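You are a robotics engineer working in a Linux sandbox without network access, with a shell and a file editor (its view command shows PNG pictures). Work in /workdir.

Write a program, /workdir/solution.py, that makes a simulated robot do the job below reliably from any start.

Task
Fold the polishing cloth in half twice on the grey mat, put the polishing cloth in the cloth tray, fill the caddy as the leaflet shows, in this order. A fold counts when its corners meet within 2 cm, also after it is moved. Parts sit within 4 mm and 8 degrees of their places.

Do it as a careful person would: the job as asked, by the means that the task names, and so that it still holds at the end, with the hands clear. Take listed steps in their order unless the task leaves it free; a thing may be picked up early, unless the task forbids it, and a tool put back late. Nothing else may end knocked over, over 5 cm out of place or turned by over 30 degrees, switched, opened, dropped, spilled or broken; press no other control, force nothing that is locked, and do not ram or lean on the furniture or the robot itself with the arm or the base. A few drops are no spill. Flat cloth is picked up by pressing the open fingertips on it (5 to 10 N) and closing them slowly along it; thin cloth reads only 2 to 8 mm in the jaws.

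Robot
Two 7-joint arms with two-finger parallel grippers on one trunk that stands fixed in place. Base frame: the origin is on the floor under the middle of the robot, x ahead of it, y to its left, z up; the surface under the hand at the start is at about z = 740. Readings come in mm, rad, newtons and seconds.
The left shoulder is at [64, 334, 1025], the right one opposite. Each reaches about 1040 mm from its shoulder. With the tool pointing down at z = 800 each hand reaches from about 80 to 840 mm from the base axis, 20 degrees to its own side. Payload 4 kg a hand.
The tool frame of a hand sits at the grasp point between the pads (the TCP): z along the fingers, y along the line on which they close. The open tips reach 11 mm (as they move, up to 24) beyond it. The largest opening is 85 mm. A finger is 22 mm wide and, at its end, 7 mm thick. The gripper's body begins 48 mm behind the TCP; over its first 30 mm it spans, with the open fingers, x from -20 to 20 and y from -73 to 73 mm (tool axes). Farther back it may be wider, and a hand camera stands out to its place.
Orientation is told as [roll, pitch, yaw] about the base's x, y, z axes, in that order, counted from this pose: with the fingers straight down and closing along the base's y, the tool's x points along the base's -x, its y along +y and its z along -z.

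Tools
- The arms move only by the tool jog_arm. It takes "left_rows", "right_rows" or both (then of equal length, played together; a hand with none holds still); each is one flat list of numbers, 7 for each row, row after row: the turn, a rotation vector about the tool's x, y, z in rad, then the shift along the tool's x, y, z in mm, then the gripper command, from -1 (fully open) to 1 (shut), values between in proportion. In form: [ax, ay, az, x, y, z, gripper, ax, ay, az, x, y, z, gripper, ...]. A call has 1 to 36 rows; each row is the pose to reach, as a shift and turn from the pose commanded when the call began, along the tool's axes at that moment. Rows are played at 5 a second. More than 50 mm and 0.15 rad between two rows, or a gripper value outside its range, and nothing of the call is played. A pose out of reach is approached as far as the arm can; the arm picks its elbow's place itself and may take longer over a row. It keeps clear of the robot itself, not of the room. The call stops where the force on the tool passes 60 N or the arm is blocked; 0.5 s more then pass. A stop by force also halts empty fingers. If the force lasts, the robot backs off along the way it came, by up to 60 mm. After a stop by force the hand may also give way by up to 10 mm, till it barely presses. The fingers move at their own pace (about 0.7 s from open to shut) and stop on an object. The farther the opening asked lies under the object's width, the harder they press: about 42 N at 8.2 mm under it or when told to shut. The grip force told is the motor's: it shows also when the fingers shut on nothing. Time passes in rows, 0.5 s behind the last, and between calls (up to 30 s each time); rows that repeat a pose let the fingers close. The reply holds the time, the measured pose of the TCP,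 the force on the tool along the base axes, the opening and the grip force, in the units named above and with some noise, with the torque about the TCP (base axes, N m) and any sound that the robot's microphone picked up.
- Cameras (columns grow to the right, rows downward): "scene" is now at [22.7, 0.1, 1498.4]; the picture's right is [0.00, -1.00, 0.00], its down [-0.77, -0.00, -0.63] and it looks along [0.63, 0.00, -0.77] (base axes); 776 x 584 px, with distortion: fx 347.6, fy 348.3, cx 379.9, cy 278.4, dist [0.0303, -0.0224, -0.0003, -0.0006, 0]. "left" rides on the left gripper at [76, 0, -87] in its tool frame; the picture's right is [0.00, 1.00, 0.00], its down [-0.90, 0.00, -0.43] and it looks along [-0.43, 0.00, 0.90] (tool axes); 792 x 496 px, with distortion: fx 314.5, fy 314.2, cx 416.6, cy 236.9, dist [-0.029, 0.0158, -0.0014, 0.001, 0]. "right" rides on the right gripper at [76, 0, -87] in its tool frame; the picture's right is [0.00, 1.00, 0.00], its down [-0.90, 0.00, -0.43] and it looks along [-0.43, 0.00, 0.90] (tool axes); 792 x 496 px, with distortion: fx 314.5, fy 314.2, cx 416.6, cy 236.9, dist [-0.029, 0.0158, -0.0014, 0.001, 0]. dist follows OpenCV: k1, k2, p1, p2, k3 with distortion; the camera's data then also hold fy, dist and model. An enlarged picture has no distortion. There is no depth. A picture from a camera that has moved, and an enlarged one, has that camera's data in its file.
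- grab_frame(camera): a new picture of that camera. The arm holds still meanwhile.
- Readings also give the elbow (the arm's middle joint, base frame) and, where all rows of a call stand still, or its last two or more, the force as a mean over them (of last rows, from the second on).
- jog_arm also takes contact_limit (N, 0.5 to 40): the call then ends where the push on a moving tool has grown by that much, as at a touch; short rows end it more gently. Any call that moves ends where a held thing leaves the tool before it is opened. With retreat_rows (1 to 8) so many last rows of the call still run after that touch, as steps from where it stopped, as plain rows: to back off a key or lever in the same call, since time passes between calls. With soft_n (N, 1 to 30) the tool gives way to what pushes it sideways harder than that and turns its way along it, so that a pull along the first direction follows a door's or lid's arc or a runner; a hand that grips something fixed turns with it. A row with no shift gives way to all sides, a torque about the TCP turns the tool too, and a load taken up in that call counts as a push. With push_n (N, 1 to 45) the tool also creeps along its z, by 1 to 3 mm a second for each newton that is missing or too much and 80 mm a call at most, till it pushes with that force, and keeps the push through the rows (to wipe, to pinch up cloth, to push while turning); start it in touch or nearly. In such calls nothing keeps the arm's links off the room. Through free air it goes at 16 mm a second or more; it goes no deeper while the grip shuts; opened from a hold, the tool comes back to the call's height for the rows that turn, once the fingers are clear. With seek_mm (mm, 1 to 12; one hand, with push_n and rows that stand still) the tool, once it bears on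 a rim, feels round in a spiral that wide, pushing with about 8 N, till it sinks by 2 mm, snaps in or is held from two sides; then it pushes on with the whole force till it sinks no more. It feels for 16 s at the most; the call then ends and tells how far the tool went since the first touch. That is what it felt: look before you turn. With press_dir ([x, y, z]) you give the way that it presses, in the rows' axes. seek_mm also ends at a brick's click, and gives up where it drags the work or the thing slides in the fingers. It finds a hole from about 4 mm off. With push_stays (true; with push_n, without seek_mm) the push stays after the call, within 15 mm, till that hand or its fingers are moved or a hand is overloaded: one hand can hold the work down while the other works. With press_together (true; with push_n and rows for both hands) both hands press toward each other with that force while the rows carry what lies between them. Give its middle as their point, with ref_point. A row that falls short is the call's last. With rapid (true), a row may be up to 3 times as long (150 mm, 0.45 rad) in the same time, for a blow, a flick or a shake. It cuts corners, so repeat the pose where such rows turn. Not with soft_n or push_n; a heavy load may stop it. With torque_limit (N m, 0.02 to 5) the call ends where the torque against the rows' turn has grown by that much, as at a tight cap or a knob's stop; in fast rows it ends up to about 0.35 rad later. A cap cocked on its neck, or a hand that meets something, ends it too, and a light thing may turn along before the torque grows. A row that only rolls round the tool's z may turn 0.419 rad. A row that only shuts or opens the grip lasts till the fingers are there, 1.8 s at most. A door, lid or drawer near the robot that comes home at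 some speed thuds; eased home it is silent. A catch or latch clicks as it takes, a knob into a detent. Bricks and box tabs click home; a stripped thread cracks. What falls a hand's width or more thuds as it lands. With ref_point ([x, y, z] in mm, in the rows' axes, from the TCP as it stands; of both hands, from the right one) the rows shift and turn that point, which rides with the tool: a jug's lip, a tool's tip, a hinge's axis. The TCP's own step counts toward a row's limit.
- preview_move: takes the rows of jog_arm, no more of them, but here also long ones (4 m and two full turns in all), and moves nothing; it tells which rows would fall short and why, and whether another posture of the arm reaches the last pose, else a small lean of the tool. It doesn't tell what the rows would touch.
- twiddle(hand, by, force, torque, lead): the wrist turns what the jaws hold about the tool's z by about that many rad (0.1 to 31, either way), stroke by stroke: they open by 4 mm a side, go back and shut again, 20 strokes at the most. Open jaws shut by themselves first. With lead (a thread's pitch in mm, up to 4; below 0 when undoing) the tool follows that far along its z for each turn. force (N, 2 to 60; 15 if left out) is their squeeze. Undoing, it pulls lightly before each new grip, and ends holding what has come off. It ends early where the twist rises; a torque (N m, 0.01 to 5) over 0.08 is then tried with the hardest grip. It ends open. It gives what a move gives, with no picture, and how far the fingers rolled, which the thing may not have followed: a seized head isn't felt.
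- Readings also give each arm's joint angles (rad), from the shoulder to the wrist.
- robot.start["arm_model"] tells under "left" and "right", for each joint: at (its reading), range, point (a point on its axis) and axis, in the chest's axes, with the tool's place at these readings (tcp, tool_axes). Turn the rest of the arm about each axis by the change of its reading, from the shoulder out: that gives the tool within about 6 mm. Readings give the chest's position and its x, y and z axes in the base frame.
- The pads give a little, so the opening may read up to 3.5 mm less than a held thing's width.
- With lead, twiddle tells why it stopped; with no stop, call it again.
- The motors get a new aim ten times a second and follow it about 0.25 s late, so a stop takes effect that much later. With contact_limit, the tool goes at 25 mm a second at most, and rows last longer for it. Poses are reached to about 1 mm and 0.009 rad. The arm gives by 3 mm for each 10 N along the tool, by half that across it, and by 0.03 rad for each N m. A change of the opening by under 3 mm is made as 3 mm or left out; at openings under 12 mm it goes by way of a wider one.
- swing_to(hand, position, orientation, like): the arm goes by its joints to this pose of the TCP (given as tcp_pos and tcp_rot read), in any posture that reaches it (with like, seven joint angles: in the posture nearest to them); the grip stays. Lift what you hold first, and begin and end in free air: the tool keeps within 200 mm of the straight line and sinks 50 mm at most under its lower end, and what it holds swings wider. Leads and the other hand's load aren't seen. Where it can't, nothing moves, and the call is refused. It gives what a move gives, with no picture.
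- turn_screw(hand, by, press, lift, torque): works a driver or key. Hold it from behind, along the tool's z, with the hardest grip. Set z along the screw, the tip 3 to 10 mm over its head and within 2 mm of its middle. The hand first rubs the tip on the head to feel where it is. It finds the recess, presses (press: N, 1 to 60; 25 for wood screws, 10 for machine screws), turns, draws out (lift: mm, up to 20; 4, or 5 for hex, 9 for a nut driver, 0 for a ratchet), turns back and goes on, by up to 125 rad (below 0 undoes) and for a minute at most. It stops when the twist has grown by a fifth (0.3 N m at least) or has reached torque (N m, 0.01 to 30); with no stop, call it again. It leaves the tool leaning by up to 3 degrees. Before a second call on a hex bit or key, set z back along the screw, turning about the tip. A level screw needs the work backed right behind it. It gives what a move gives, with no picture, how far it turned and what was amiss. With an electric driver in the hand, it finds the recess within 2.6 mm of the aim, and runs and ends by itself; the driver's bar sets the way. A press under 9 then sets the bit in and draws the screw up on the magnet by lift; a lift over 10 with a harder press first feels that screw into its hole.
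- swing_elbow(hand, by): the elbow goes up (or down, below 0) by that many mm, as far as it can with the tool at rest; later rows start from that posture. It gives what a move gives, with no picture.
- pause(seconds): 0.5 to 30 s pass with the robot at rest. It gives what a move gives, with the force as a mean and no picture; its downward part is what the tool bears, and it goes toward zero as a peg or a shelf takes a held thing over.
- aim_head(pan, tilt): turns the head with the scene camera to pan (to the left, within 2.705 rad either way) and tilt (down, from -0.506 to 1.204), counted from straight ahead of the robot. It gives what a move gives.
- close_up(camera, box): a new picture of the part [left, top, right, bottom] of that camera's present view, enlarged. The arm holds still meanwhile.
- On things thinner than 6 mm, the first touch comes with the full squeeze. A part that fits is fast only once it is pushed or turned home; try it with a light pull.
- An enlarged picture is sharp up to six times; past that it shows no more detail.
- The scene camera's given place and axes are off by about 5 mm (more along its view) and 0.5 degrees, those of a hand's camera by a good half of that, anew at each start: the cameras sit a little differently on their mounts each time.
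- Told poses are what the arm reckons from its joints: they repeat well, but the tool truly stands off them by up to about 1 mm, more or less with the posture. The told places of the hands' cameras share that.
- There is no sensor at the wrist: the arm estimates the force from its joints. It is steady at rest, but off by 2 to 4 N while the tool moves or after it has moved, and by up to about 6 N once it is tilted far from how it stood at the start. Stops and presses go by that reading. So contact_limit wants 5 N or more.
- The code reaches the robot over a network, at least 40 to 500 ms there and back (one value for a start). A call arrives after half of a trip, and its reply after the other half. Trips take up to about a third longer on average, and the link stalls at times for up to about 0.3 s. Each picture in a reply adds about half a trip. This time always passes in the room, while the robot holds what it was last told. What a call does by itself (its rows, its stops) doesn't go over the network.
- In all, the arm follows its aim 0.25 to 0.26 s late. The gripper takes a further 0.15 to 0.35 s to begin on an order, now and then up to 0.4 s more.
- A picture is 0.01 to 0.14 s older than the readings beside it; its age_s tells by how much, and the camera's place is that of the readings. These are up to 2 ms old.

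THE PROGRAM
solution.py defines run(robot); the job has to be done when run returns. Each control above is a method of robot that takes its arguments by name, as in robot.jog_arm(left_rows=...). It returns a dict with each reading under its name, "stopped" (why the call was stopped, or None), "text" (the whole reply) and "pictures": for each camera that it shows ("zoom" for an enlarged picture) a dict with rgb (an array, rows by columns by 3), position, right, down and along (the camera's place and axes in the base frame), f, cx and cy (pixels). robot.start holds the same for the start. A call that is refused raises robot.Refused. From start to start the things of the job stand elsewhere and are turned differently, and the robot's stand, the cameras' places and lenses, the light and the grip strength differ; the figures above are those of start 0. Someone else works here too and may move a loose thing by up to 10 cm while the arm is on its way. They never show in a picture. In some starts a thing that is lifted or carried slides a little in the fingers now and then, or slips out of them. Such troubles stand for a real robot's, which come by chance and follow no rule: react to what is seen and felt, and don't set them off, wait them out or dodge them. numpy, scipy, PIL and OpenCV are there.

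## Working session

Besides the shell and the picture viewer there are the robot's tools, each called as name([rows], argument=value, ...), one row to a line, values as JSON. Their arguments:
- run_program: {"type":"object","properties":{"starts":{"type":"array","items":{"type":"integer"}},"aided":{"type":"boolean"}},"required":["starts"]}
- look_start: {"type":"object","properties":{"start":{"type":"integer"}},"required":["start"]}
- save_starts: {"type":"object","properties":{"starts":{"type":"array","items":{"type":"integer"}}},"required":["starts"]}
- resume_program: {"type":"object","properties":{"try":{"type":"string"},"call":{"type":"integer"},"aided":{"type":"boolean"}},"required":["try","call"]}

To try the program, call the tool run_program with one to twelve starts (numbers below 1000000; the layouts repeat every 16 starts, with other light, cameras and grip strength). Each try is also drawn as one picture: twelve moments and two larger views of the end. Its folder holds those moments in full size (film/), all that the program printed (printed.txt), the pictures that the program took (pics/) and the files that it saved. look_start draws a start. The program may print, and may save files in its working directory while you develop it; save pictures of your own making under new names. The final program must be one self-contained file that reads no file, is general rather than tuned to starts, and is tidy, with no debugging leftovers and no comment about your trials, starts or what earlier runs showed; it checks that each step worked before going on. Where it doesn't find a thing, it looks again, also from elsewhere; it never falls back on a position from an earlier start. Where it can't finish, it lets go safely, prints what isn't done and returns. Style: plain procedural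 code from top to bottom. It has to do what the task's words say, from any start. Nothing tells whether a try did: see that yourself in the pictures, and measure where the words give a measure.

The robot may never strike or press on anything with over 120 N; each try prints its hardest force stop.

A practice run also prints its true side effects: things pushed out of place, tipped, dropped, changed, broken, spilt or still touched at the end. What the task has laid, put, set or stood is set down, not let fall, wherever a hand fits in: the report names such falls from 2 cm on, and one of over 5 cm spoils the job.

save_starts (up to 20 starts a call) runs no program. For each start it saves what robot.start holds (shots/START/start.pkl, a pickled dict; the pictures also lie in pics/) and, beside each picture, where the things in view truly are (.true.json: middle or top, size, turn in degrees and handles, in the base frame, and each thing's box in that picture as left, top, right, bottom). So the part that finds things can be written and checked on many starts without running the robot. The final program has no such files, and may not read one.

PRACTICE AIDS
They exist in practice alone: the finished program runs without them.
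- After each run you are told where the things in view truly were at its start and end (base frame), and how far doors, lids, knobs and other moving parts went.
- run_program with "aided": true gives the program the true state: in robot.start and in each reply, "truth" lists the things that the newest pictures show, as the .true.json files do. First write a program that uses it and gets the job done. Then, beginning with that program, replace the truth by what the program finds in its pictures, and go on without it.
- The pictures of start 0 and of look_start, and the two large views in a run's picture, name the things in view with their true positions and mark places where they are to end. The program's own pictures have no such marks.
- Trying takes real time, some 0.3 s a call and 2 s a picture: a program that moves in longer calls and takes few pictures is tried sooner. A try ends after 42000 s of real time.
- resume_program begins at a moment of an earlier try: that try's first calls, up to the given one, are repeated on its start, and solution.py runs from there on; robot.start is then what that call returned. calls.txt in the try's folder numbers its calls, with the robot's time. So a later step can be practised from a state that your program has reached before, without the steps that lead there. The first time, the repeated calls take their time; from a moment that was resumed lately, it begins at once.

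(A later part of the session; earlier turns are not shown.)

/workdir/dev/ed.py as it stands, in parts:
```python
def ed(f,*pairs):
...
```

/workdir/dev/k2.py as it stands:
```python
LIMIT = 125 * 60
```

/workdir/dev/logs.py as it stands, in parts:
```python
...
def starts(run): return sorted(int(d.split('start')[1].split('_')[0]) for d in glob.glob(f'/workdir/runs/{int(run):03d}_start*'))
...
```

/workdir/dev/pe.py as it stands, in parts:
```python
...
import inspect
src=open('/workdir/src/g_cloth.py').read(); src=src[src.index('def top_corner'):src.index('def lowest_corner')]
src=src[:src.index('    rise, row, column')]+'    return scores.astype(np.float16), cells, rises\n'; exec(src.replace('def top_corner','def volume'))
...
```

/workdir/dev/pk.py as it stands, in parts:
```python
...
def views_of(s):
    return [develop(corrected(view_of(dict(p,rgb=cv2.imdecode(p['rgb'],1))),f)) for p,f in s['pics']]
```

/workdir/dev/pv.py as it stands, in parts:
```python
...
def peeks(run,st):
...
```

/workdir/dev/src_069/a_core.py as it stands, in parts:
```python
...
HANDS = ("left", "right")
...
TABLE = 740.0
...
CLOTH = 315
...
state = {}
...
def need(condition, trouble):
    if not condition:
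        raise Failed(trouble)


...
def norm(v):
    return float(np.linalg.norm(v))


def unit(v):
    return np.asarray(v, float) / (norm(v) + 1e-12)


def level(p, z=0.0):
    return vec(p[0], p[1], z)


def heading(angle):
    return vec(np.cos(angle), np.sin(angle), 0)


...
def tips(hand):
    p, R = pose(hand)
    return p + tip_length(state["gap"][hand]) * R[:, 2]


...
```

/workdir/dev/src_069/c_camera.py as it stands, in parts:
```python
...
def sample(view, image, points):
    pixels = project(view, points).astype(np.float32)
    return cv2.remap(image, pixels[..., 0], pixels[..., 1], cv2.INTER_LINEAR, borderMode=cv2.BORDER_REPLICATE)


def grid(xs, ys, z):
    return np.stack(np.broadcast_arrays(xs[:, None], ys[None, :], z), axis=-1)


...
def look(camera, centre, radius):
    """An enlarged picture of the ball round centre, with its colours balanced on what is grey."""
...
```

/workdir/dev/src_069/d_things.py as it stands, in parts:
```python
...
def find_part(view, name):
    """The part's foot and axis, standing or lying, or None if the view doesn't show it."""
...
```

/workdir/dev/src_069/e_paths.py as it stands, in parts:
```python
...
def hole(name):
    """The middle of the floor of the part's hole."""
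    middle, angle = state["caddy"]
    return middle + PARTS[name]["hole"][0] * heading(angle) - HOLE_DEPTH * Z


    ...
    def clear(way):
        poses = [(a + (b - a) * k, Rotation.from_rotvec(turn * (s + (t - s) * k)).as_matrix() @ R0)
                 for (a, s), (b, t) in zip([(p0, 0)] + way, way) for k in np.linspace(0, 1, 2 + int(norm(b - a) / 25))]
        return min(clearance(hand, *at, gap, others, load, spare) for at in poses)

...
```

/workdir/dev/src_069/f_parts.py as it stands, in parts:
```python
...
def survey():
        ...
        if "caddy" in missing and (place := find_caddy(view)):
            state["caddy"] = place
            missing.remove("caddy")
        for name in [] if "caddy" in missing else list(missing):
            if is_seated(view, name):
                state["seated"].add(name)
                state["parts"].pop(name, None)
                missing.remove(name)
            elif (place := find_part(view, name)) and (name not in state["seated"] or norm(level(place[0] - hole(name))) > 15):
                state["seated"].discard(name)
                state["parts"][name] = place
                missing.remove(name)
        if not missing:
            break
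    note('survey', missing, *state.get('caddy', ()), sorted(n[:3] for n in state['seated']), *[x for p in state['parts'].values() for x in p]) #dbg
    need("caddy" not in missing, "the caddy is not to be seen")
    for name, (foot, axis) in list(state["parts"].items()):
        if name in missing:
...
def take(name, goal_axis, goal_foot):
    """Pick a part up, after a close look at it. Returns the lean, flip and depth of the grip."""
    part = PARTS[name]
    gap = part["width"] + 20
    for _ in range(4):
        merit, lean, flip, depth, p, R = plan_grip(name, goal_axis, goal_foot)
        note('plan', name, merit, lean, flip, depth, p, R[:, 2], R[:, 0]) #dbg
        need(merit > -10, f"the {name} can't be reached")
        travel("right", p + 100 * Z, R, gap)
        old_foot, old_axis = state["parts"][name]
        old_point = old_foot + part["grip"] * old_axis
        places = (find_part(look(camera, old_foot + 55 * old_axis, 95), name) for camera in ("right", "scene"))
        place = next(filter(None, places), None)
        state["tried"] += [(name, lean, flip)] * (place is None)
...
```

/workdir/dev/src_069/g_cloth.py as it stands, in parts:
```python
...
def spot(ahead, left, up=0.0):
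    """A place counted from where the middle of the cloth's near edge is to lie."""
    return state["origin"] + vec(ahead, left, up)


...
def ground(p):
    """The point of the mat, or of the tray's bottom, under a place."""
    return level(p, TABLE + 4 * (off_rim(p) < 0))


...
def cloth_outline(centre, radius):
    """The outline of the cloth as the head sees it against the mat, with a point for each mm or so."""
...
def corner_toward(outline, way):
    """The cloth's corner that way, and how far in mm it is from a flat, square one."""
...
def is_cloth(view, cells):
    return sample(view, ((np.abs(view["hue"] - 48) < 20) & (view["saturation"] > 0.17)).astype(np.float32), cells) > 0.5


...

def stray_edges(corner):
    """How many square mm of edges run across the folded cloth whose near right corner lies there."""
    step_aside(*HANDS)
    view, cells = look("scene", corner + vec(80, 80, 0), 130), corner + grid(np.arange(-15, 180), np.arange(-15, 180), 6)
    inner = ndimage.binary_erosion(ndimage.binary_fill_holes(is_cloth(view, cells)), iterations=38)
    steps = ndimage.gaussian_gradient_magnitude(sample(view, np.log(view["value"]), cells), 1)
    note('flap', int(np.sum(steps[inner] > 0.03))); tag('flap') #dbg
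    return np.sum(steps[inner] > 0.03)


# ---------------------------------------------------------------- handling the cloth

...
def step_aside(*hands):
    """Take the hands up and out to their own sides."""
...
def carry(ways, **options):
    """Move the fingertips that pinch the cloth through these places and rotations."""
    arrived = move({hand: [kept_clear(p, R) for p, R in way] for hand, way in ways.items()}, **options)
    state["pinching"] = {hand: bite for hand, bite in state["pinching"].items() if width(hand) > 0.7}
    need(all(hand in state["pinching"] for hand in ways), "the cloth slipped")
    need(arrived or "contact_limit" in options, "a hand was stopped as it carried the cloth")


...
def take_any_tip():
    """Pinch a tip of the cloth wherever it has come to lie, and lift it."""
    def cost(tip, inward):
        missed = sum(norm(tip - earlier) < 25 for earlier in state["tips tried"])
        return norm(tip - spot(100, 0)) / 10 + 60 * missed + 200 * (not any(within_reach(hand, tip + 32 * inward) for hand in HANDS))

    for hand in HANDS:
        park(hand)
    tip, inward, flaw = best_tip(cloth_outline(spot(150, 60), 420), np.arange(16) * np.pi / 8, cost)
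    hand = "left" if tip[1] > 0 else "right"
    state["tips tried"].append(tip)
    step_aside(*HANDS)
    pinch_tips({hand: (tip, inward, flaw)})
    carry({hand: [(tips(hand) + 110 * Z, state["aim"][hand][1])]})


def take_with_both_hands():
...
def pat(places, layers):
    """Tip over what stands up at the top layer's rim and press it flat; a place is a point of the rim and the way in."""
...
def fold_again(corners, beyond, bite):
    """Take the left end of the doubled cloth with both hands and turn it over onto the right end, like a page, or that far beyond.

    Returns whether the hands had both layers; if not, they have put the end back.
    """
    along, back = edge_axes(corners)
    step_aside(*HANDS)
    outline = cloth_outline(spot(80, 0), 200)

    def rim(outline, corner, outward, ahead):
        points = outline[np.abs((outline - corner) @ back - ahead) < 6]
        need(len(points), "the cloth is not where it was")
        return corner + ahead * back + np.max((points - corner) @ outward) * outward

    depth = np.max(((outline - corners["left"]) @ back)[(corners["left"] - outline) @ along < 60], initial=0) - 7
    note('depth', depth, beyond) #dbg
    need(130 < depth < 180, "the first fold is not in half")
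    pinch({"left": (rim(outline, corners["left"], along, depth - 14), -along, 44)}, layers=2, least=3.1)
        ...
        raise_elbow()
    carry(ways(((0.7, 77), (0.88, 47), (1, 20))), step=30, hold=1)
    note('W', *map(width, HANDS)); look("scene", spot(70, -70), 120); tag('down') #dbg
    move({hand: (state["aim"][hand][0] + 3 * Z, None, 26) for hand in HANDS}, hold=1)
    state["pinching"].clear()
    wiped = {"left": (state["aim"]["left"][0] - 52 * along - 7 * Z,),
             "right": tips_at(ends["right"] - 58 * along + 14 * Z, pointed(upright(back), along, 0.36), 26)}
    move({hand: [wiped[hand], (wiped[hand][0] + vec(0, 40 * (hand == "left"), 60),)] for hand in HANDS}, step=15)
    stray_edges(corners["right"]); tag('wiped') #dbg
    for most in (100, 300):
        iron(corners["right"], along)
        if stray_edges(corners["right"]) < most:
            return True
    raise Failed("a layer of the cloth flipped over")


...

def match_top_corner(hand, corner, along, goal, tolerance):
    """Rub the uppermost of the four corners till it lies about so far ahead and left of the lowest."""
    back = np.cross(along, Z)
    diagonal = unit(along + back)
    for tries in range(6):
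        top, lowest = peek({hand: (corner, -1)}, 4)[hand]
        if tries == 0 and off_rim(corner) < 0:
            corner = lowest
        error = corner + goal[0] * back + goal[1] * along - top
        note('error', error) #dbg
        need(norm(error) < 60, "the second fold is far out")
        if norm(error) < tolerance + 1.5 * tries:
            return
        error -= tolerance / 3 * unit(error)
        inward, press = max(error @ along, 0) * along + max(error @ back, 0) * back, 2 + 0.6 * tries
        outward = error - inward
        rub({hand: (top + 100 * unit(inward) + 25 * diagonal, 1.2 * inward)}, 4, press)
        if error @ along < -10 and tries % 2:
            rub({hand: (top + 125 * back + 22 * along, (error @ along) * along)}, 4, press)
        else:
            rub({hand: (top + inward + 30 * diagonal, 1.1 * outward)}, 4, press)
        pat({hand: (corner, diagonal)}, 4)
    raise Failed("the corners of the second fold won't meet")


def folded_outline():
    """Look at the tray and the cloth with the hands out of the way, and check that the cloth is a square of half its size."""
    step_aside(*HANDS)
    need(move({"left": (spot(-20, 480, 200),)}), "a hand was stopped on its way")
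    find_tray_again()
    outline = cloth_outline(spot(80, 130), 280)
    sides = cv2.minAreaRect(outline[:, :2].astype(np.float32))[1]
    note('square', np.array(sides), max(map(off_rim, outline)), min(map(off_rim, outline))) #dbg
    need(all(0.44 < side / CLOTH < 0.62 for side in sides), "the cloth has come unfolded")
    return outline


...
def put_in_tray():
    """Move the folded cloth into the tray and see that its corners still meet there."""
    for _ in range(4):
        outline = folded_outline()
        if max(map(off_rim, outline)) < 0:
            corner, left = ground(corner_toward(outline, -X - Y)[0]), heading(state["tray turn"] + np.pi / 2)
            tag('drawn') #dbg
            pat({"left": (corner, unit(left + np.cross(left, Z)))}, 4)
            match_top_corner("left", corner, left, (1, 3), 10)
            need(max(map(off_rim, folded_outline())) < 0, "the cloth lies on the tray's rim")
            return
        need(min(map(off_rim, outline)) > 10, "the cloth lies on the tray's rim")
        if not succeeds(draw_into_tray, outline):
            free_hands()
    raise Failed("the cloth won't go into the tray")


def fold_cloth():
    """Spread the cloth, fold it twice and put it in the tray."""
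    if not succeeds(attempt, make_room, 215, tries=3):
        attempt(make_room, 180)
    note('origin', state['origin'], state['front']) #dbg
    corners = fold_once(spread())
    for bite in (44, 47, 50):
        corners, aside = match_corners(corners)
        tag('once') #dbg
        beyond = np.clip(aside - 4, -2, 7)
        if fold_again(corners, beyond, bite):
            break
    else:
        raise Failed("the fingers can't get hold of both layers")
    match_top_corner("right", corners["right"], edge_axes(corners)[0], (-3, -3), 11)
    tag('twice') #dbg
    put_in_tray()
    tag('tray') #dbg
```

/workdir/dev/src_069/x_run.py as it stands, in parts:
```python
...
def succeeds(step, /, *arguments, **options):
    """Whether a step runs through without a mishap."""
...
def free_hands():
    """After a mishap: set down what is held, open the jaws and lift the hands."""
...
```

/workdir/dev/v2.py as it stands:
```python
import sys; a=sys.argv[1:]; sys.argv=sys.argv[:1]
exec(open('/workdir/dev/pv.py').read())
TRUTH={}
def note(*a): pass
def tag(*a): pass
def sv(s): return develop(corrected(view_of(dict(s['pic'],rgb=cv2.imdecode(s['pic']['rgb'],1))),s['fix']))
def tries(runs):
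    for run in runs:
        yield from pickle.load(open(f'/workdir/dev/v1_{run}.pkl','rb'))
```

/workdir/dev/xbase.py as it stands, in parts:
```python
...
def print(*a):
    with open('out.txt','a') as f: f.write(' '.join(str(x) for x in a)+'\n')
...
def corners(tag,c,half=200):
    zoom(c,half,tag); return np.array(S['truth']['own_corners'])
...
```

View /workdir/view/a.png

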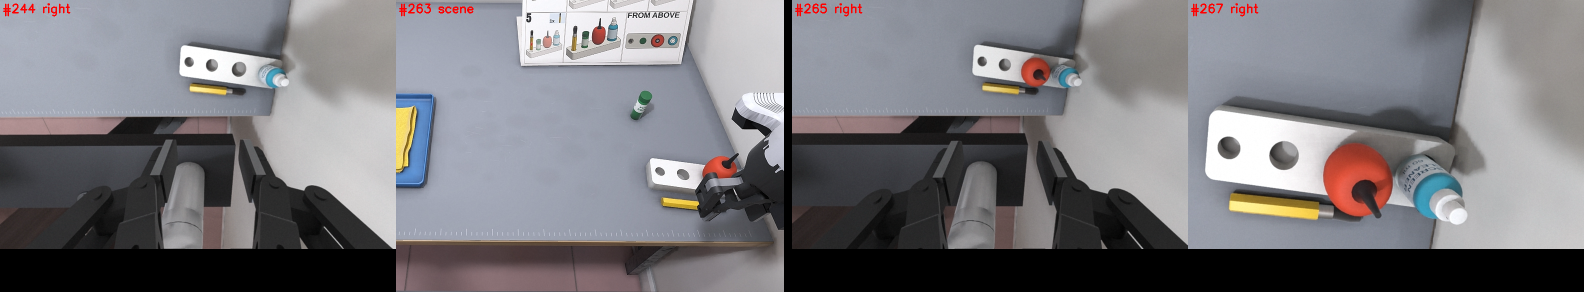

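```bash
cd /workdir; cat > dev/v4.py <<'E'
exec(open('/workdir/dev/v2.py').read())
R=[]
for o in tries(a):
    F=[c for c in o['scenes'] if 'folded_outline' in c['who'] and c['who'].startswith('cloth_outline')]
    row=[]
    for c in F:
        state.update(pickle.loads(c['state'])); v=sv(c); look=lambda *x: v; ol=cloth_outline(0,0); k=c['k']
        rect=cv2.minAreaRect(ol[:,:2].astype(np.float32))
        row.append((max(map(off_rim,ol))<0,sum(rect[1])-315,cdist(k,k).max(),cdist(k[:,:2],k[:,:2]).max()))
    if len(row)>=3 and row[-1][0] and not row[-3][0]: R.append((row[-3][1],f"{o['st']} mat ex {row[-3][1]:3.0f} true {row[-3][2]:3.0f} | drawn ex {row[-2][1]:3.0f} true {row[-2][2]:3.0f} | end ex {row[-1][1]:3.0f} true {row[-1][2]:3.0f} xy {row[-1][3]:3.0f} {'BAD' if row[-1][2]>=20 else ''}"))
for r in sorted(R): print(r[1])
E
python dev/v4.py 042 064 067 068 069
```

```text
1433 mat ex   8 true  10 | drawn ex  12 true  16 | end ex  13 true  15 xy  13 
1417 mat ex   9 true  20 | drawn ex  11 true  24 | end ex  11 true  24 xy  13 BAD
1425 mat ex   9 true  15 | drawn ex  29 true  28 | end ex  17 true  15 xy  10 
1449 mat ex  10 true  28 | drawn ex   5 true  30 | end ex  20 true  31 xy  26 BAD
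1446 mat ex  10 true  26 | drawn ex  11 true  29 | end ex  11 true  23 xy  16 BAD
1424 mat ex  11 true  19 | drawn ex  10 true  14 | end ex  10 true  14 xy   4 
1416 mat ex  12 true  12 | drawn ex  12 true  17 | end ex  12 true  17 xy   9 
1415 mat ex  12 true  14 | drawn ex  14 true  11 | end ex  14 true  11 xy   5 
1423 mat ex  12 true  24 | drawn ex   8 true  21 | end ex   8 true  21 xy  18 BAD
1381 mat ex  12 true  17 | drawn ex  21 true  18 | end ex  25 true  20 xy  16 
1419 mat ex  12 true  22 | drawn ex  17 true  26 | end ex  17 true  19 xy  14 
1412 mat ex  13 true  23 | drawn ex  15 true  23 | end ex  15 true  23 xy  13 BAD
1406 mat ex  13 true  15 | drawn ex  11 true  18 | end ex  11 true  18 xy  11 
1377 mat ex  13 true  13 | drawn ex  26 true  20 | end ex  23 true  17 xy  15 
1430 mat ex  13 true  22 | drawn ex  11 true  30 | end ex  22 true  20 xy  19 BAD
1407 mat ex  14 true  16 | drawn ex  12 true  14 | end ex  13 true  14 xy   8 
1421 mat ex  14 true  15 | drawn ex  12 true  15 | end ex  12 true  15 xy   8 
1443 mat ex  14 true  15 | drawn ex  16 true  13 | end ex  16 true  13 xy  12 
1380 mat ex  14 true  14 | drawn ex  22 true  20 | end ex  22 true  19 xy  15 
1451 mat ex  15 true  13 | drawn ex   9 true  21 | end ex   7 true  16 xy  12 
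1434 mat ex  15 true  13 | drawn ex  20 true  16 | end ex  16 true  13 xy  10 
1382 mat ex  15 true  30 | drawn ex  25 true  32 | end ex  17 true  27 xy  24 BAD
1426 mat ex  15 true  15 | drawn ex  14 true  15 | end ex  15 true  12 xy  11 
1404 mat ex  15 true  19 | drawn ex  19 true  20 | end ex  26 true  25 xy  22 BAD
1445 mat ex  16 true  14 | drawn ex  12 true  24 | end ex   9 true  11 xy   9 
1395 mat ex  16 true  24 | drawn ex  16 true  73 | end ex  16 true  73 xy  72 BAD
1413 mat ex  16 true  13 | drawn ex  19 true  13 | end ex  18 true  13 xy  10 
1388 mat ex  16 true  23 | drawn ex  12 true  19 | end ex  13 true  14 xy  14 
1440 mat ex  16 true  14 | drawn ex   7 true  18 | end ex  10 true  12 xy  11 
1431 mat ex  17 true  14 | drawn ex  20 true  15 | end ex  20 true  15 xy   9 
1384 mat ex  17 true  14 | drawn ex  24 true  20 | end ex  16 true  12 xy   9 
1379 mat ex  18 true  12 | drawn ex  26 true  23 | end ex  26 true  23 xy  21 BAD
1444 mat ex  19 true  18 | drawn ex  15 true  16 | end ex  15 true  14 xy  10 
1455 mat ex  19 true  50 | drawn ex  24 true  52 | end ex  24 true  52 xy  52 BAD
1454 mat ex  19 true   9 | drawn ex  25 true  13 | end ex  25 true  12 xy  11 
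1392 mat ex  20 true  30 | drawn ex  18 true  31 | end ex  14 true  19 xy   6 
1448 mat ex  20 true  23 | drawn ex  28 true  23 | end ex  30 true  21 xy  21 BAD
1403 mat ex  21 true  23 | drawn ex  18 true  19 | end ex  22 true  23 xy  21 BAD
1439 mat ex  23 true  27 | drawn ex  16 true  25 | end ex  18 true  19 xy  16 
1438 mat ex  23 true  28 | drawn ex  21 true  20 | end ex  26 true  23 xy  22 BAD
1402 mat ex  24 true  34 | drawn ex  12 true  36 | end ex  29 true  32 xy  23 BAD
1436 mat ex  26 true  36 | drawn ex  28 true  30 | end ex  27 true  30 xy  30 BAD
1452 mat ex  27 true  59 | drawn ex  24 true  58 | end ex  24 true  60 xy  59 BAD
1405 mat ex  27 true  36 | drawn ex  27 true  42 | end ex  27 true  42 xy  40 BAD
1385 mat ex  31 true  40 | drawn ex  32 true  35 | end ex  28 true  27 xy  27 BAD
1420 mat ex  32 true  25 | drawn ex  24 true  23 | end ex  27 true  23 xy  22 BAD
1428 mat ex  33 true  33 | drawn ex  36 true  38 | end ex  36 true  37 xy  36 BAD
1427 mat ex  35 true  45 | drawn ex  32 true  34 | end ex  33 true  34 xy  34 BAD
1390 mat ex  35 true  42 | drawn ex  36 true  37 | end ex  40 true  40 xy  39 BAD
1453 mat ex  36 true  61 | drawn ex  36 true  56 | end ex  36 true  56 xy  56 BAD
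1387 mat ex  40 true  39 | drawn ex  46 true  34 | end ex  43 true  33 xy  32 BAD
1393 mat ex  51 true  85 | drawn ex  38 true  89 | end ex  61 true  63 xy  62 BAD
```

```bash
cd /workdir; python dev/r1.py 039 028 | grep -E '1358|1363|1364|1366|1370|1372|1373' | sed 's/E\(\[[0-9,]*\]\)\( E\[[0-9,]*\]\)*/E/g; s/(d[^)]*)//g' | cut -c1-330
```

```text
039:1363 W3.6 W2.5 T123 E r0 W2.2 T245 E l1 W2.5 T234 E r3 W3.6 T320 l1 W2.2 T307 E r0 W2.5 T274 E FLAT W6.8 W0.0 W3.6 T177 E r0 W7.2 T180 E l0 W2.5 T262 E r1 W2.5 T262 E W2.5/2.2 T285 E W2.2/2.9 T270 E W2.5/2.2 T277 E W1.4/2.5 T263 E FLAT
039:1364 W1.7 W3.1 T203 E r1 W1.9 T375 l0 W0.0 W0.0 W1.7 F:cloth_slipped || RESTART W2.4 W2.4 T356 r2 W1.7 T301 E FLAT
039:1366 W2.1 W5.2 T112 E r1 W2.3 T312 l2 W4.4 T260 E r0 W1.6 T367 l1 W2.9 T292 E W1.6/2.3 T278 E FLAT W5.7 W2.9 T125 E r0 W3.9 T256 E l1 W2.3 T217 E r2 W2.3 T279 E l3 W2.3 T289 E W1.6/2.3 T295 E W2.3/2.1 T274 E FLAT W3.6 W2.3 T274 E W1.6/2.3 T278 E W2.3/1.6 T271 E FLAT
039:1370 W2.5 W8.4 T139 E r1 W2.5 T363 l0 W0.0 W0.0 W0.0 F:fingers_can't_get || RESTART W1.6 W6.5 T248 E r0 W3.1 T202 E l2 W7.1 T305 E r1 W2.5 T241 E l0 W1.9 T248 E r3 F:hand_was_stopped || RESTART W2.5 W5.9 T308 E l0 W1.9 T304 E r3 W3.1 T247 E W2.8/1.9 T274 E FLAT W2.5 W2.5 T307 E r0 W1.6 T280 E F:cloth_lies_against || RESTART 
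039:1372 W7.6 W3.6 T174 E r1 W2.5 T360 l0 W2.0 T288 E FLAT W7.6 W0.0 W1.7 T190 E r2 W3.9 T290 E l3 W2.5 T282 E r0 W8.4 F:cloth_slipped || RESTART W4.8 W2.5 T333 r0 W2.8 T342 l1 W2.0 T263 E r0 W6.4 T222 E l2 W2.0 T354 r1 W3.1 T278 E l3 W2.5 T312 r0 W1.7 T237 E W2.0/2.8 T273 E l3 W2.8 F:cloth_won't_lie || RESTART W2.0 W1.7 T273 E 
039:1373 W2.3 W4.3 T137 E r1 W2.3 T343 l0 W2.3 T289 E FLAT W3.3 W5.0 T122 E r3 W2.0 T210 E l0 W1.7 T281 E l2 W0.0 W0.0 W0.0 F:fingers_can't_get || RESTART W1.3 W2.0 W2.0 T286 E FLAT
028:1358 W1.5 W3.3 F:cloth_slipped || RESTART W2.0 W9.7 T192 E r0 W1.5 T359 l3 W2.0 T307 E FLAT
```

```bash
cd /workdir; cat > dev/v5.py <<'E'
exec(open('/workdir/dev/v2.py').read())
R=[]
def inside_edges(v,cells,margin,thr,sig=1):
    inner=ndimage.distance_transform_edt(ndimage.binary_fill_holes(is_cloth(v,cells)))>margin
    steps=ndimage.gaussian_gradient_magnitude(sample(v,np.log(v['value']),cells),sig)
    return int(np.sum(steps[inner]>thr))
for o in tries(a):
    F=[c for c in o['scenes'] if 'cloth_outline<fold_again' in c['who']]
    seen=set()
    for c in F:
        P=[p for p in o['peeks'] if p['layers']==2 and p['n']<c['n']][-2:]
        if P[-1]['n'] in seen: continue
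        seen.add(P[-1]['n'])
        state.update(pickle.loads(c['state'])); v=sv(c); k=c['k']; d=np.sort(cdist(k,k)+1e3*np.eye(4),axis=1)[:,0].max()
        cells=state['origin']+grid(np.arange(-60,200),np.arange(-210,210),3)
        h=[]
        for p in P:
            cc=p['corner']+grid(np.arange(-30,70),-p['side']*np.arange(-30,70),4); w=views_of(p)
            h.append([inside_edges(x,cc,16,0.03) for x in w])
        R.append((d,f"{o['st']} {d:3.0f} scene {[inside_edges(v,cells,m,0.03) for m in (16,22,28)]} hand {h}"))
R.sort()
print('n',len(R))
for i,r in enumerate(R):
    if r[0]>14 or max(eval(r[1].split('scene')[1].split('hand')[0]))>8: print(r[1])
E
python dev/v5.py 042 064 067 068 069
```

```text
n 61
1438   8 scene [173, 0, 0] hand [[0, 0], [0, 0]]
1420  11 scene [9, 0, 0] hand [[7, 0], [0, 0]]
1454  14 scene [18, 0, 0] hand [[72, 360], [0, 0]]
1403  14 scene [17, 0, 0] hand [[10, 27], [0, 12]]
1410  14 scene [0, 0, 0] hand [[102, 0], [0, 0]]
1383  16 scene [0, 0, 0] hand [[25, 7], [11, 0]]
1436  16 scene [0, 0, 0] hand [[41, 0], [0, 0]]
1382  17 scene [0, 0, 0] hand [[16, 0], [0, 0]]
1428  19 scene [182, 0, 0] hand [[9, 9], [81, 65]]
1387  20 scene [0, 0, 0] hand [[11, 87], [0, 3]]
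1453  21 scene [186, 0, 0] hand [[1, 0], [17, 0]]
1378  27 scene [233, 0, 0] hand [[59, 166], [0, 0]]
1408  32 scene [162, 11, 0] hand [[214, 545], [46, 0]]
1452  35 scene [80, 3, 0] hand [[25, 189], [5, 0]]
1455  59 scene [2942, 2707, 2482] hand [[902, 1119], [0, 0]]
```

```bash
cd /workdir; cat > dev/v6.py <<'E'
exec(open('/workdir/dev/v2.py').read())
R=[]
def inside_edges(v,cells,margin,thr,sig=1):
    inner=ndimage.distance_transform_edt(ndimage.binary_fill_holes(is_cloth(v,cells)))>margin
    steps=ndimage.gaussian_gradient_magnitude(sample(v,np.log(v['value']),cells),sig)
    return int(np.sum(steps[inner]>thr))
for o in tries(a):
    F=[c for c in o['scenes'] if 'folded_outline' in c['who'] and c['who'].startswith('cloth_outline')]
    if len(F)<3: continue
    r=''
    for c in (F[-3],F[-1]):
        state.update(pickle.loads(c['state'])); v=sv(c); look=lambda *x: v; ol=cloth_outline(0,0); k=c['k']
        ex=sum(cv2.minAreaRect(ol[:,:2].astype(np.float32))[1])-315
        cells=ol.mean(axis=0)+grid(np.arange(-110,110),np.arange(-110,110),6)
        r+=f" | ex {ex:2.0f} {[inside_edges(v,cells,m,0.03) for m in (16,22,28)]}".replace(', ',',')
    if ex<24: R.append((cdist(k,k).max(),f"{o['st']} {cdist(k,k).max():3.0f}"+r))
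R.sort()
for r in R: print(r[1])
E
python dev/v6.py 042 064 067 068 069
```

```text
1415  11 | ex 12 [5,0,0] | ex 14 [91,1,0]
1445  11 | ex 16 [0,0,0] | ex  9 [0,0,0]
1426  12 | ex 15 [32,0,0] | ex 15 [9,0,0]
1440  12 | ex 16 [84,84,74] | ex 10 [267,102,12]
1384  12 | ex 17 [45,0,0] | ex 16 [147,0,0]
1443  13 | ex 14 [0,0,0] | ex 16 [154,4,0]
1434  13 | ex 15 [34,0,0] | ex 16 [32,0,0]
1413  13 | ex 16 [0,0,0] | ex 18 [362,1,0]
1407  14 | ex 14 [0,0,0] | ex 13 [529,95,0]
1424  14 | ex 11 [107,3,0] | ex 10 [16,0,0]
1388  14 | ex 16 [11,0,0] | ex 13 [330,100,1]
1444  14 | ex 19 [7,0,0] | ex 15 [137,4,0]
1433  15 | ex  8 [0,0,0] | ex 13 [454,32,0]
1421  15 | ex 14 [0,0,0] | ex 12 [133,1,0]
1431  15 | ex 17 [63,0,0] | ex 20 [272,12,0]
1425  15 | ex  9 [11,0,0] | ex 17 [724,96,0]
1451  16 | ex 15 [0,0,0] | ex  7 [69,0,0]
1377  17 | ex 13 [140,47,8] | ex 23 [454,12,0]
1416  17 | ex 12 [0,0,0] | ex 12 [2,0,0]
1406  18 | ex 13 [0,0,0] | ex 11 [270,0,0]
1380  19 | ex 14 [28,0,0] | ex 22 [345,48,0]
1439  19 | ex 23 [138,0,0] | ex 18 [114,0,0]
1419  19 | ex 12 [0,0,0] | ex 17 [0,0,0]
1392  19 | ex 20 [11,0,0] | ex 14 [0,0,0]
1430  20 | ex 13 [6,0,0] | ex 22 [99,0,0]
1423  21 | ex 12 [17,0,0] | ex  8 [256,96,23]
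1403  23 | ex 21 [338,0,0] | ex 22 [12,0,0]
1412  23 | ex 13 [0,0,0] | ex 15 [150,1,0]
1446  23 | ex 10 [0,0,0] | ex 11 [0,0,0]
1417  24 | ex  9 [10,0,0] | ex 11 [134,0,0]
1382  27 | ex 15 [14,0,0] | ex 17 [67,0,0]
1449  31 | ex 10 [2442,1922,1537] | ex 20 [2202,1726,1323]
1395  73 | ex 16 [0,0,0] | ex 16 [511,272,76]
```

```bash
cd /workdir; cat > dev/y3.py <<'E'
import sys; a=sys.argv[1:]; sys.argv=sys.argv[:1]
exec(open('/workdir/dev/pv.py').read())
import ast
for run in a:
  A=[]
  for st in starts(run):
    S=[s for s in peeks(run,st) if s['k'] is not None and s['layers']==2]
    if not S: continue
    l=[s for s in S if s['side']==1][-1]; r=[s for s in S if s['side']==-1][-1]
    L=[r['want'][1],r['want'][0],l['want'][0],l['want'][1]]; K={}; W=[]
    for line in open(f'/workdir/runs/{run}_start{st}/out.txt'):
        t=line.split() or ['']
        if t[0]=='K' and len(t)>2: K[t[1]]=np.array(ast.literal_eval(t[2]),float)[L]
        if t[0]=='depth': b=float(t[2]); dep=float(t[1]); W=[]
        if t[0]=='W' and t[1]=='2': W.append(t[2][:-1])
    if 'tray' not in K: continue
    f=lambda k:' '.join('(%3d,%3d)'%tuple(v[:2]) for v in k[1:]-k[0])
    o=K['once']; end=cdist(K['tray'],K['tray']).max()
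    print(st,'R%3d L%3d b%2d d%3d'%(o[1,1]-o[0,1],o[2,1]-o[3,1],b,dep),'W',*W,'| iron',f(K['flap']),'| twice',f(K['twice']),'| drawn',f(K['drawn']),'| %d'%end)
    if end<30: A.append([(K[n][1:]-K[n][0])[:,:2].ravel() for n in('flap','twice','drawn','tray')])
  print(np.round(np.median(A,axis=0)).astype(int).tolist(),np.round(np.std(A,axis=0)).astype(int).tolist())
E
python dev/y3.py 068 069 | sed 's/( */(/g; s/, */,/g'
```

```text
1424 R  1 L -4 b 1 d144 W 6.8 3.6 | iron (-1,3) (-2,-11) (-8,-9) | twice (-1,3) (-2,-11) (-8,-9) | drawn (2,5) (4,0) (0,2) | 14
1425 R  2 L -9 b 4 d149 W 12.0 4.7 | iron (0,-1) (-4,5) (0,-3) | twice (0,-1) (-4,5) (0,-3) | drawn (3,0) (1,3) (4,25) | 15
1426 R  5 L -5 b 0 d151 W 10.4 4.1 | iron (-3,7) (-4,-3) (5,-4) | twice (-4,4) (-4,-8) (-3,-10) | drawn (-1,3) (2,-7) (4,-8) | 11
1427 R 10 L -5 b-2 d142 W 7.7 4.1 | iron (-5,19) (4,-12) (-1,9) | twice (-9,13) (8,-28) (-3,-8) | drawn (-4,9) (19,-16) (9,-1) | 33
1428 R -7 L -6 b 6 d145 W 4.8 2.4 3.2 | iron (7,-4) (30,-11) (14,-19) | twice (7,-4) (30,-11) (14,-19) | drawn (4,-3) (29,-24) (19,-12) | 36
1430 R -1 L  1 b-1 d149 W 5.0 5.8 | iron (-5,3) (3,-2) (10,2) | twice (-6,3) (-1,-5) (-1,-3) | drawn (-4,7) (1,4) (-5,28) | 20
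1431 R  8 L -2 b-1 d147 W 9.6 5.6 | iron (-7,9) (0,2) (-3,-1) | twice (-8,8) (0,1) (-4,-1) | drawn (-3,5) (4,0) (1,8) | 15
1433 R  6 L -5 b 0 d144 W 8.0 11.2 | iron (-2,4) (-4,0) (-2,0) | twice (-2,4) (-4,0) (-2,0) | drawn (2,3) (0,0) (0,12) | 15
1434 R  2 L  2 b-1 d146 W 10.4 3.2 | iron (-4,8) (3,5) (-5,11) | twice (-5,6) (2,-3) (0,-4) | drawn (0,1) (10,-8) (10,0) | 13
1436 R 15 L  1 b-2 d153 W 4.1 11.2 | iron (-12,25) (-12,1) (2,-2) | twice (-12,25) (-12,1) (2,-6) | drawn (-22,20) (-15,-4) (-6,-3) | 29
1438 R  2 L -2 b-1 d149 W 8.1 7.1 | iron (-2,17) (-4,-6) (-10,14) | twice (-3,17) (-6,-11) (-10,1) | drawn (-3,17) (-8,-1) (-12,13) | 22
1439 R  6 L -6 b 0 d152 W 11.5 4.8 | iron (7,7) (4,13) (3,12) | twice (11,-5) (5,-24) (-3,-8) | drawn (12,-2) (11,-11) (7,0) | 19
[[-2,7,-3,0,-1,0],[-4,4,-3,-4,-2,-4],[0,4,2,0,0,5],[0,2,3,-6,0,2]] [[5,7,5,6,6,7],[6,8,4,8,4,4],[8,7,7,5,6,11],[7,8,7,5,6,6]]
1440 R  1 L -4 b-2 d149 W 10.0 8.4 | iron (0,1) (0,-1) (16,-7) | twice (-5,2) (-7,0) (0,-6) | drawn (1,1) (1,-2) (14,5) | 12
1443 R -1 L -4 b-2 d142 W 10.9 4.1 | iron (-3,-2) (-2,-9) (-5,-5) | twice (-3,-2) (-2,-9) (-5,-5) | drawn (1,1) (0,-3) (-4,9) | 12
1444 R -3 L -9 b 2 d141 W 5.3 3.9 | iron (-2,-1) (3,-8) (3,-6) | twice (-2,-1) (3,-8) (3,-6) | drawn (-1,0) (3,-7) (2,4) | 14
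1445 R-10 L  0 b 0 d146 W 6.5 13.3 | iron (0,-6) (-2,-12) (-11,2) | twice (0,-6) (-2,-12) (-7,-3) | drawn (-1,-2) (1,-5) (-9,17) | 11
1446 R -1 L -7 b 0 d151 W 6.1 4.8 | iron (9,2) (-5,-9) (-8,-5) | twice (9,2) (-5,-9) (-8,-5) | drawn (10,3) (2,-1) (4,1) | 23
1448 R  7 L -4 b-2 d150 W 7.1 4.0 | iron (0,-2) (10,-20) (4,-13) | twice (0,-2) (10,-20) (4,-13) | drawn (2,-5) (14,-18) (12,-15) | 21
1449 R -3 L-12 b 4 d149 W 11.5 7.3 | iron (2,5) (-11,-6) (2,-81) | twice (4,9) (-8,3) (-10,-12) | drawn (4,5) (-4,1) (2,-6) | 31
1451 R -3 L -4 b 0 d150 W 10.4 4.1 | iron (2,-1) (2,2) (-7,9) | twice (3,-2) (1,0) (-7,4) | drawn (1,-1) (0,1) (-7,16) | 15
1452 R-11 L-29 b 6 d138 W 5.5 7.2 | iron (-1,-8) (28,21) (10,-36) | twice (-2,-7) (21,46) (-11,-3) | drawn (-2,-5) (17,50) (-10,0) | 59
1453 R -9 L -9 b 1 d145 W 6.5 4.4 | iron (9,-2) (26,-29) (36,-53) | twice (1,23) (13,-8) (19,-35) | drawn (-1,23) (13,-7) (20,-29) | 56
1454 R -4 L -8 b 2 d151 W 11.2 7.6 | iron (2,-3) (0,-9) (-4,-6) | twice (2,-3) (0,-9) (-4,-6) | drawn (3,-1) (3,-3) (-3,7) | 12
1455 R-10 L-35 b 0 d143 W 4.8 8.5 | iron (10,-11) (40,23) (-9,16) | twice (10,-11) (41,17) (-6,1) | drawn (11,-12) (47,22) (5,10) | 52
[[0,-2,0,-9,-4,-6],[0,-2,-1,-9,-4,-6],[1,0,2,-3,0,6],[0,0,0,-4,-2,4]] [[3,2,4,6,8,6],[4,2,5,6,4,4],[3,2,4,5,8,9],[4,3,5,5,3,5]]
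```

```bash
cd /workdir; grep -E '^(survey|caddy grip|FAILED|origin|K tray)' runs/069_start1448/out.txt | head -14 | cut -c1-110; grep -c 'caddy grip' runs/06[89]_*/out.txt | grep -v ':0' | tr '\n' ' '; grep -n -A16 '^def park' src/e_paths.py | cut -c1-170
```

```text
survey [] [408,-268,768] -1.73 [] [473,-529,740] [0,0,1] [630,-354,740] [0,0,1] [603,-210,740] [0,0,1] [318,-3
survey [] [410,-268,768] -1.72 [] [476,-528,740] [0,0,1] [630,-353,740] [0,0,1] [604,-210,740] [0,0,1] [321,-3
caddy grip [0,-110,0] 18.64
survey [] [409,-380,768] -1.72 [] [476,-528,740] [0,0,1] [630,-353,740] [0,0,1] [604,-210,740] [0,0,1] [322,-3
survey [] [409,-380,768] -1.72 [] [476,-528,740] [0,0,1] [630,-353,740] [0,0,1] [322,-347,748] [-0.11,-0.99,0]
origin [368,-71,740] 247.80
K tray [[30,245,10],[18,256,12],[17,261,5],[22,257,16]] 26.00 21.20
survey [] [367,-434,768] -1.71 [] [475,-528,740] [0,0,1] [630,-353,740] [0,0,1] [322,-346,748] [-0.12,-0.99,0]
caddy grip [0,67,-0] 0.59
survey [] [367,-434,768] -1.71 [] [475,-528,740] [0,0,1] [630,-353,740] [0,0,1] [322,-346,748] [-0.12,-0.99,0]
caddy grip [0,67,-0] 0.61
survey [] [367,-434,768] -1.71 [] [475,-528,740] [0,0,1] [630,-353,740] [0,0,1] [322,-346,748] [-0.12,-0.99,0]
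caddy grip [0,67,-0] 0.64
survey [] [368,-434,768] -1.71 [] [475,-528,740] [0,0,1] [630,-353,740] [0,0,1] [322,-346,748] [-0.12,-0.99,0]
runs/068_start1424/out.txt:2 runs/068_start1425/out.txt:2 runs/068_start1431/out.txt:3 runs/068_start1433/out.txt:3 runs/068_start1436/out.txt:1 runs/069_start1440/out.txt:2 runs/069_start1445/out.txt:2 runs/069_start1448/out.txt:4 runs/069_start1449/out.txt:2 runs/069_start1452/out.txt:1 118:def park(hand, carried=None):
119-    """Take the hand to where it hides nothing of the mat from the head."""
120-    p = vec(215, -320, 1000) if hand == "right" else vec(300, 420, 1000)
121-    if norm(state["aim"][hand][0] - p) > 10:
122-        travel(hand, p, upright(X), state["gap"][hand], carried)
```

```bash
cd /workdir; cat > /tmp/e2.py <<'E'
exec(open('/workdir/dev/ed.py').read())
ed('g_cloth.py',
('def stray_edges(corner):','# ---------------------------------------------------------------- handling'),
'''def stray_edges(middle, half_width, margin):
    """How many square mm of edges run across the folded cloth round that place, so far inside its outline."""
    view, cells = look("scene", middle, half_width + 30), level(middle, TABLE) + grid(np.arange(-110, 110), np.arange(-half_width, half_width), 5)
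    inner = ndimage.distance_transform_edt(np.pad(ndimage.binary_fill_holes(is_cloth(view, cells)), 1))[1:-1, 1:-1] > margin
    steps = ndimage.gaussian_gradient_magnitude(sample(view, np.log(view["value"]), cells), 1)
    note('flap', margin, int(np.sum(steps[inner] > 0.03))); tag('flap') #dbg
    return np.sum(steps[inner] > 0.03)


''',
'''    outline = cloth_outline(spot(80, 0), 200)

''','''    need(stray_edges((corners["left"] + corners["right"]) / 2 + 80 * back, 185, 16) < 60, "a corner of the first fold is turned in")
    outline = cloth_outline(spot(80, 0), 200)

''',
'''    stray_edges(corners["right"]); tag('wiped') #dbg
''','''    step_aside(*HANDS)
    tag('wiped') #dbg
''',
'''        if stray_edges(corners["right"]) < most:
''','''        step_aside(*HANDS)
        if stray_edges(corners["right"] + 80 * (along + back), 110, 38) < most:
''',
'def match_top_corner(hand, corner, along, goal, tolerance):','def match_top_corner(hand, corner, along, goal, tolerance, limit):',
'''of the lowest."""
    back = np.cross(along, Z)
    diagonal = unit(along + back)
    for tries in range(6):
''','''of the lowest.

    Rubs drag the hidden layers along, so a corner that is off by more than the limit can't be mended by them.
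    """
    back = np.cross(along, Z)
    diagonal = unit(along + back)
    for tries in range(5):
''',
'need(norm(error) < 60, "the second fold is far out")','need(norm(error) < limit, "the second fold is far out")',
'(1, 3), 10)','(1, 3), 10, 30)',
'(-3, -3), 11)','(-3, -3), 11, 25)',
'''def folded_outline():
    """Look at the tray and the cloth with the hands out of the way, and check that the cloth is a square of half its size."""
''','''def folded_outline(excess):
    """Look at the tray and the cloth with the hands out of the way, and check that the cloth is a square of half its size.

    A layer that has slid out makes the square larger: its two sides together may be longer only by that excess.
    """
''',
'''    need(all(0.44 < side / CLOTH < 0.62 for side in sides), "the cloth has come unfolded")
''','''    need(min(sides) > 0.44 * CLOTH and sum(sides) < CLOTH + excess, "the layers of the cloth don't lie on each other")
''',
('''    for _ in range(4):
        outline = folded_outline()''','def fold_cloth'),
'''    outline = folded_outline(23)
    for _ in range(3):
        if max(map(off_rim, outline)) < 0:
            break
        need(min(map(off_rim, outline)) > 10, "the cloth lies on the tray's rim")
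        if not succeeds(draw_into_tray, outline):
            free_hands()
        outline = folded_outline(32)
    need(max(map(off_rim, outline)) < 0, "the cloth won't go into the tray")
    corner, left = ground(corner_toward(outline, -X - Y)[0]), heading(state["tray turn"] + np.pi / 2)
    tag('drawn') #dbg
    pat({"left": (corner, unit(left + np.cross(left, Z)))}, 4)
    match_top_corner("left", corner, left, (1, 3), 10, 30)
    outline = folded_outline(23.5)
    need(max(map(off_rim, outline)) < 0, "the cloth lies on the tray's rim")
    need(stray_edges(outline.mean(axis=0), 110, 28) < 70, "a layer of the cloth flipped over")


''')
ed('f_parts.py',
'''            elif (place := find_part(view, name)) and (name not in state["seated"] or norm(level(place[0] - hole(name))) > 15):
''','''            elif name in state["seated"] and spot == "head":
                continue
            elif (place := find_part(view, name)) and (name not in state["seated"] or norm(level(place[0] - hole(name))) > 15):
''')
E
python /tmp/e2.py; python dev/undef.py
cat > dev/v7.py <<'E'
exec(open('/workdir/dev/v2.py').read())
r1=[];r2=[];r3=[]
for o in tries(a):
    seen=set()
    for c in o['scenes']:
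        state.update(pickle.loads(c['state'])); v=sv(c); look=lambda *x: v; k=c['k']
        if 'cloth_outline<fold_again' in c['who']:
            P=[p for p in o['peeks'] if p['layers']==2 and p['n']<c['n']][-2:]
            if P[-1]['n'] in seen: continue
            seen.add(P[-1]['n']); d=np.sort(cdist(k,k)+1e3*np.eye(4),axis=1)[:,0].max()
            r1.append((int(stray_edges((P[0]['low']+P[1]['low'])/2+80*X,185,16)),int(d)))
    F=[c for c in o['scenes'] if 'folded_outline' in c['who'] and c['who'].startswith('cloth_outline')]
    if len(F)>2:
        c=F[-1]; state.update(pickle.loads(c['state'])); v=sv(c); k=c['k']; r3.append((int(stray_edges(cloth_outline(0,0).mean(axis=0),110,28)),int(cdist(k,k).max())))
print(sorted(r1)[-14:]); print(sorted(r3)[-12:])
E
python dev/v7.py 042 064 067 068 069; grep -h '^error ' runs/06[89]_*/out.txt | wc -l
```

```text
unused {'snap', 'LOG', 'variant', 'sys', 'LIMIT', 'run'}
longest 260 lines 1999
[(2, 8), (4, 9), (7, 10), (8, 7), (8, 12), (16, 13), (20, 14), (75, 35), (158, 32), (172, 8), (185, 20), (212, 19), (226, 26), (2923, 59)]
[(0, 59), (3, 14), (12, 12), (22, 29), (25, 62), (32, 20), (81, 52), (82, 73), (84, 40), (478, 33), (689, 41), (1325, 31)]
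98
```

```bash
cd /workdir; cat > /tmp/e3.py <<'E'
exec(open('/workdir/dev/ed.py').read())
ed('g_cloth.py',
'''    """Pinch a tip of the cloth wherever it has come to lie, and lift it."""''','''    """Pinch a tip of the cloth wherever it has come to lie, and lift it. A folded cloth has its corners at the near right."""''',
'return norm(tip - spot(100, 0)) / 10 + 60','return norm(tip - spot(0, -120)) / 7 + 60',
'''    carry({hand: [(tips(hand) + 110 * Z, state["aim"][hand][1])]})
''','''    carry({hand: [(tips(hand) + 110 * Z, state["aim"][hand][1])]})
    state["tips tried"].clear()
''')
E
python /tmp/e3.py; echo 'LIMIT = 175 * 60' > dev/k2.py; cp -r src dev/src_070; sed -n 262,284p src/g_cloth.py | cut -c1-190; dev/build.sh dev/k2.py
```

```text
    note('F', *[state['now'][hand + '_wrist_force'][2] for hand in grips]) #dbg
    move(shut, hold=3)
    note('W', layers, *[width(hand) for hand in grips]) #dbg


def pinch(grips, layers=1, least=1.35):
    """Take hold of the cloth; a grip is a point of its edge, the way into it and how far in to pin it.

    A hand that gets too little tries again farther in.
    """
    need(layers > 1 or all(clear_of_rim(edge, inward) for edge, inward, _ in grips.values()), "the cloth lies against the tray")
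    for more, least in ((0, least), (0.6, least), (1.2, 0.9)):
        sweep(grips, layers, 0.68 * layers + more * (layers == 1))
        state["pinching"].update({hand: bite for hand, (_, _, bite) in grips.items() if width(hand) >= least})
        grips = {hand: (edge, inward, bite + 6) for hand, (edge, inward, bite) in grips.items() if hand not in state["pinching"]}
        if not grips:
            return
        move({hand: [(state["aim"][hand][0] + 3 * Z, None, 24), (state["aim"][hand][0] + 20 * Z,)] for hand in grips}, step=10)
    raise Failed("the fingers can't get hold of the cloth")


def pinch_tips(found):
    """Pinch tips of the cloth (place, way in, flaw), and note which hands have got a clean corner."""
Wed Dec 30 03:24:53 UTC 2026
```

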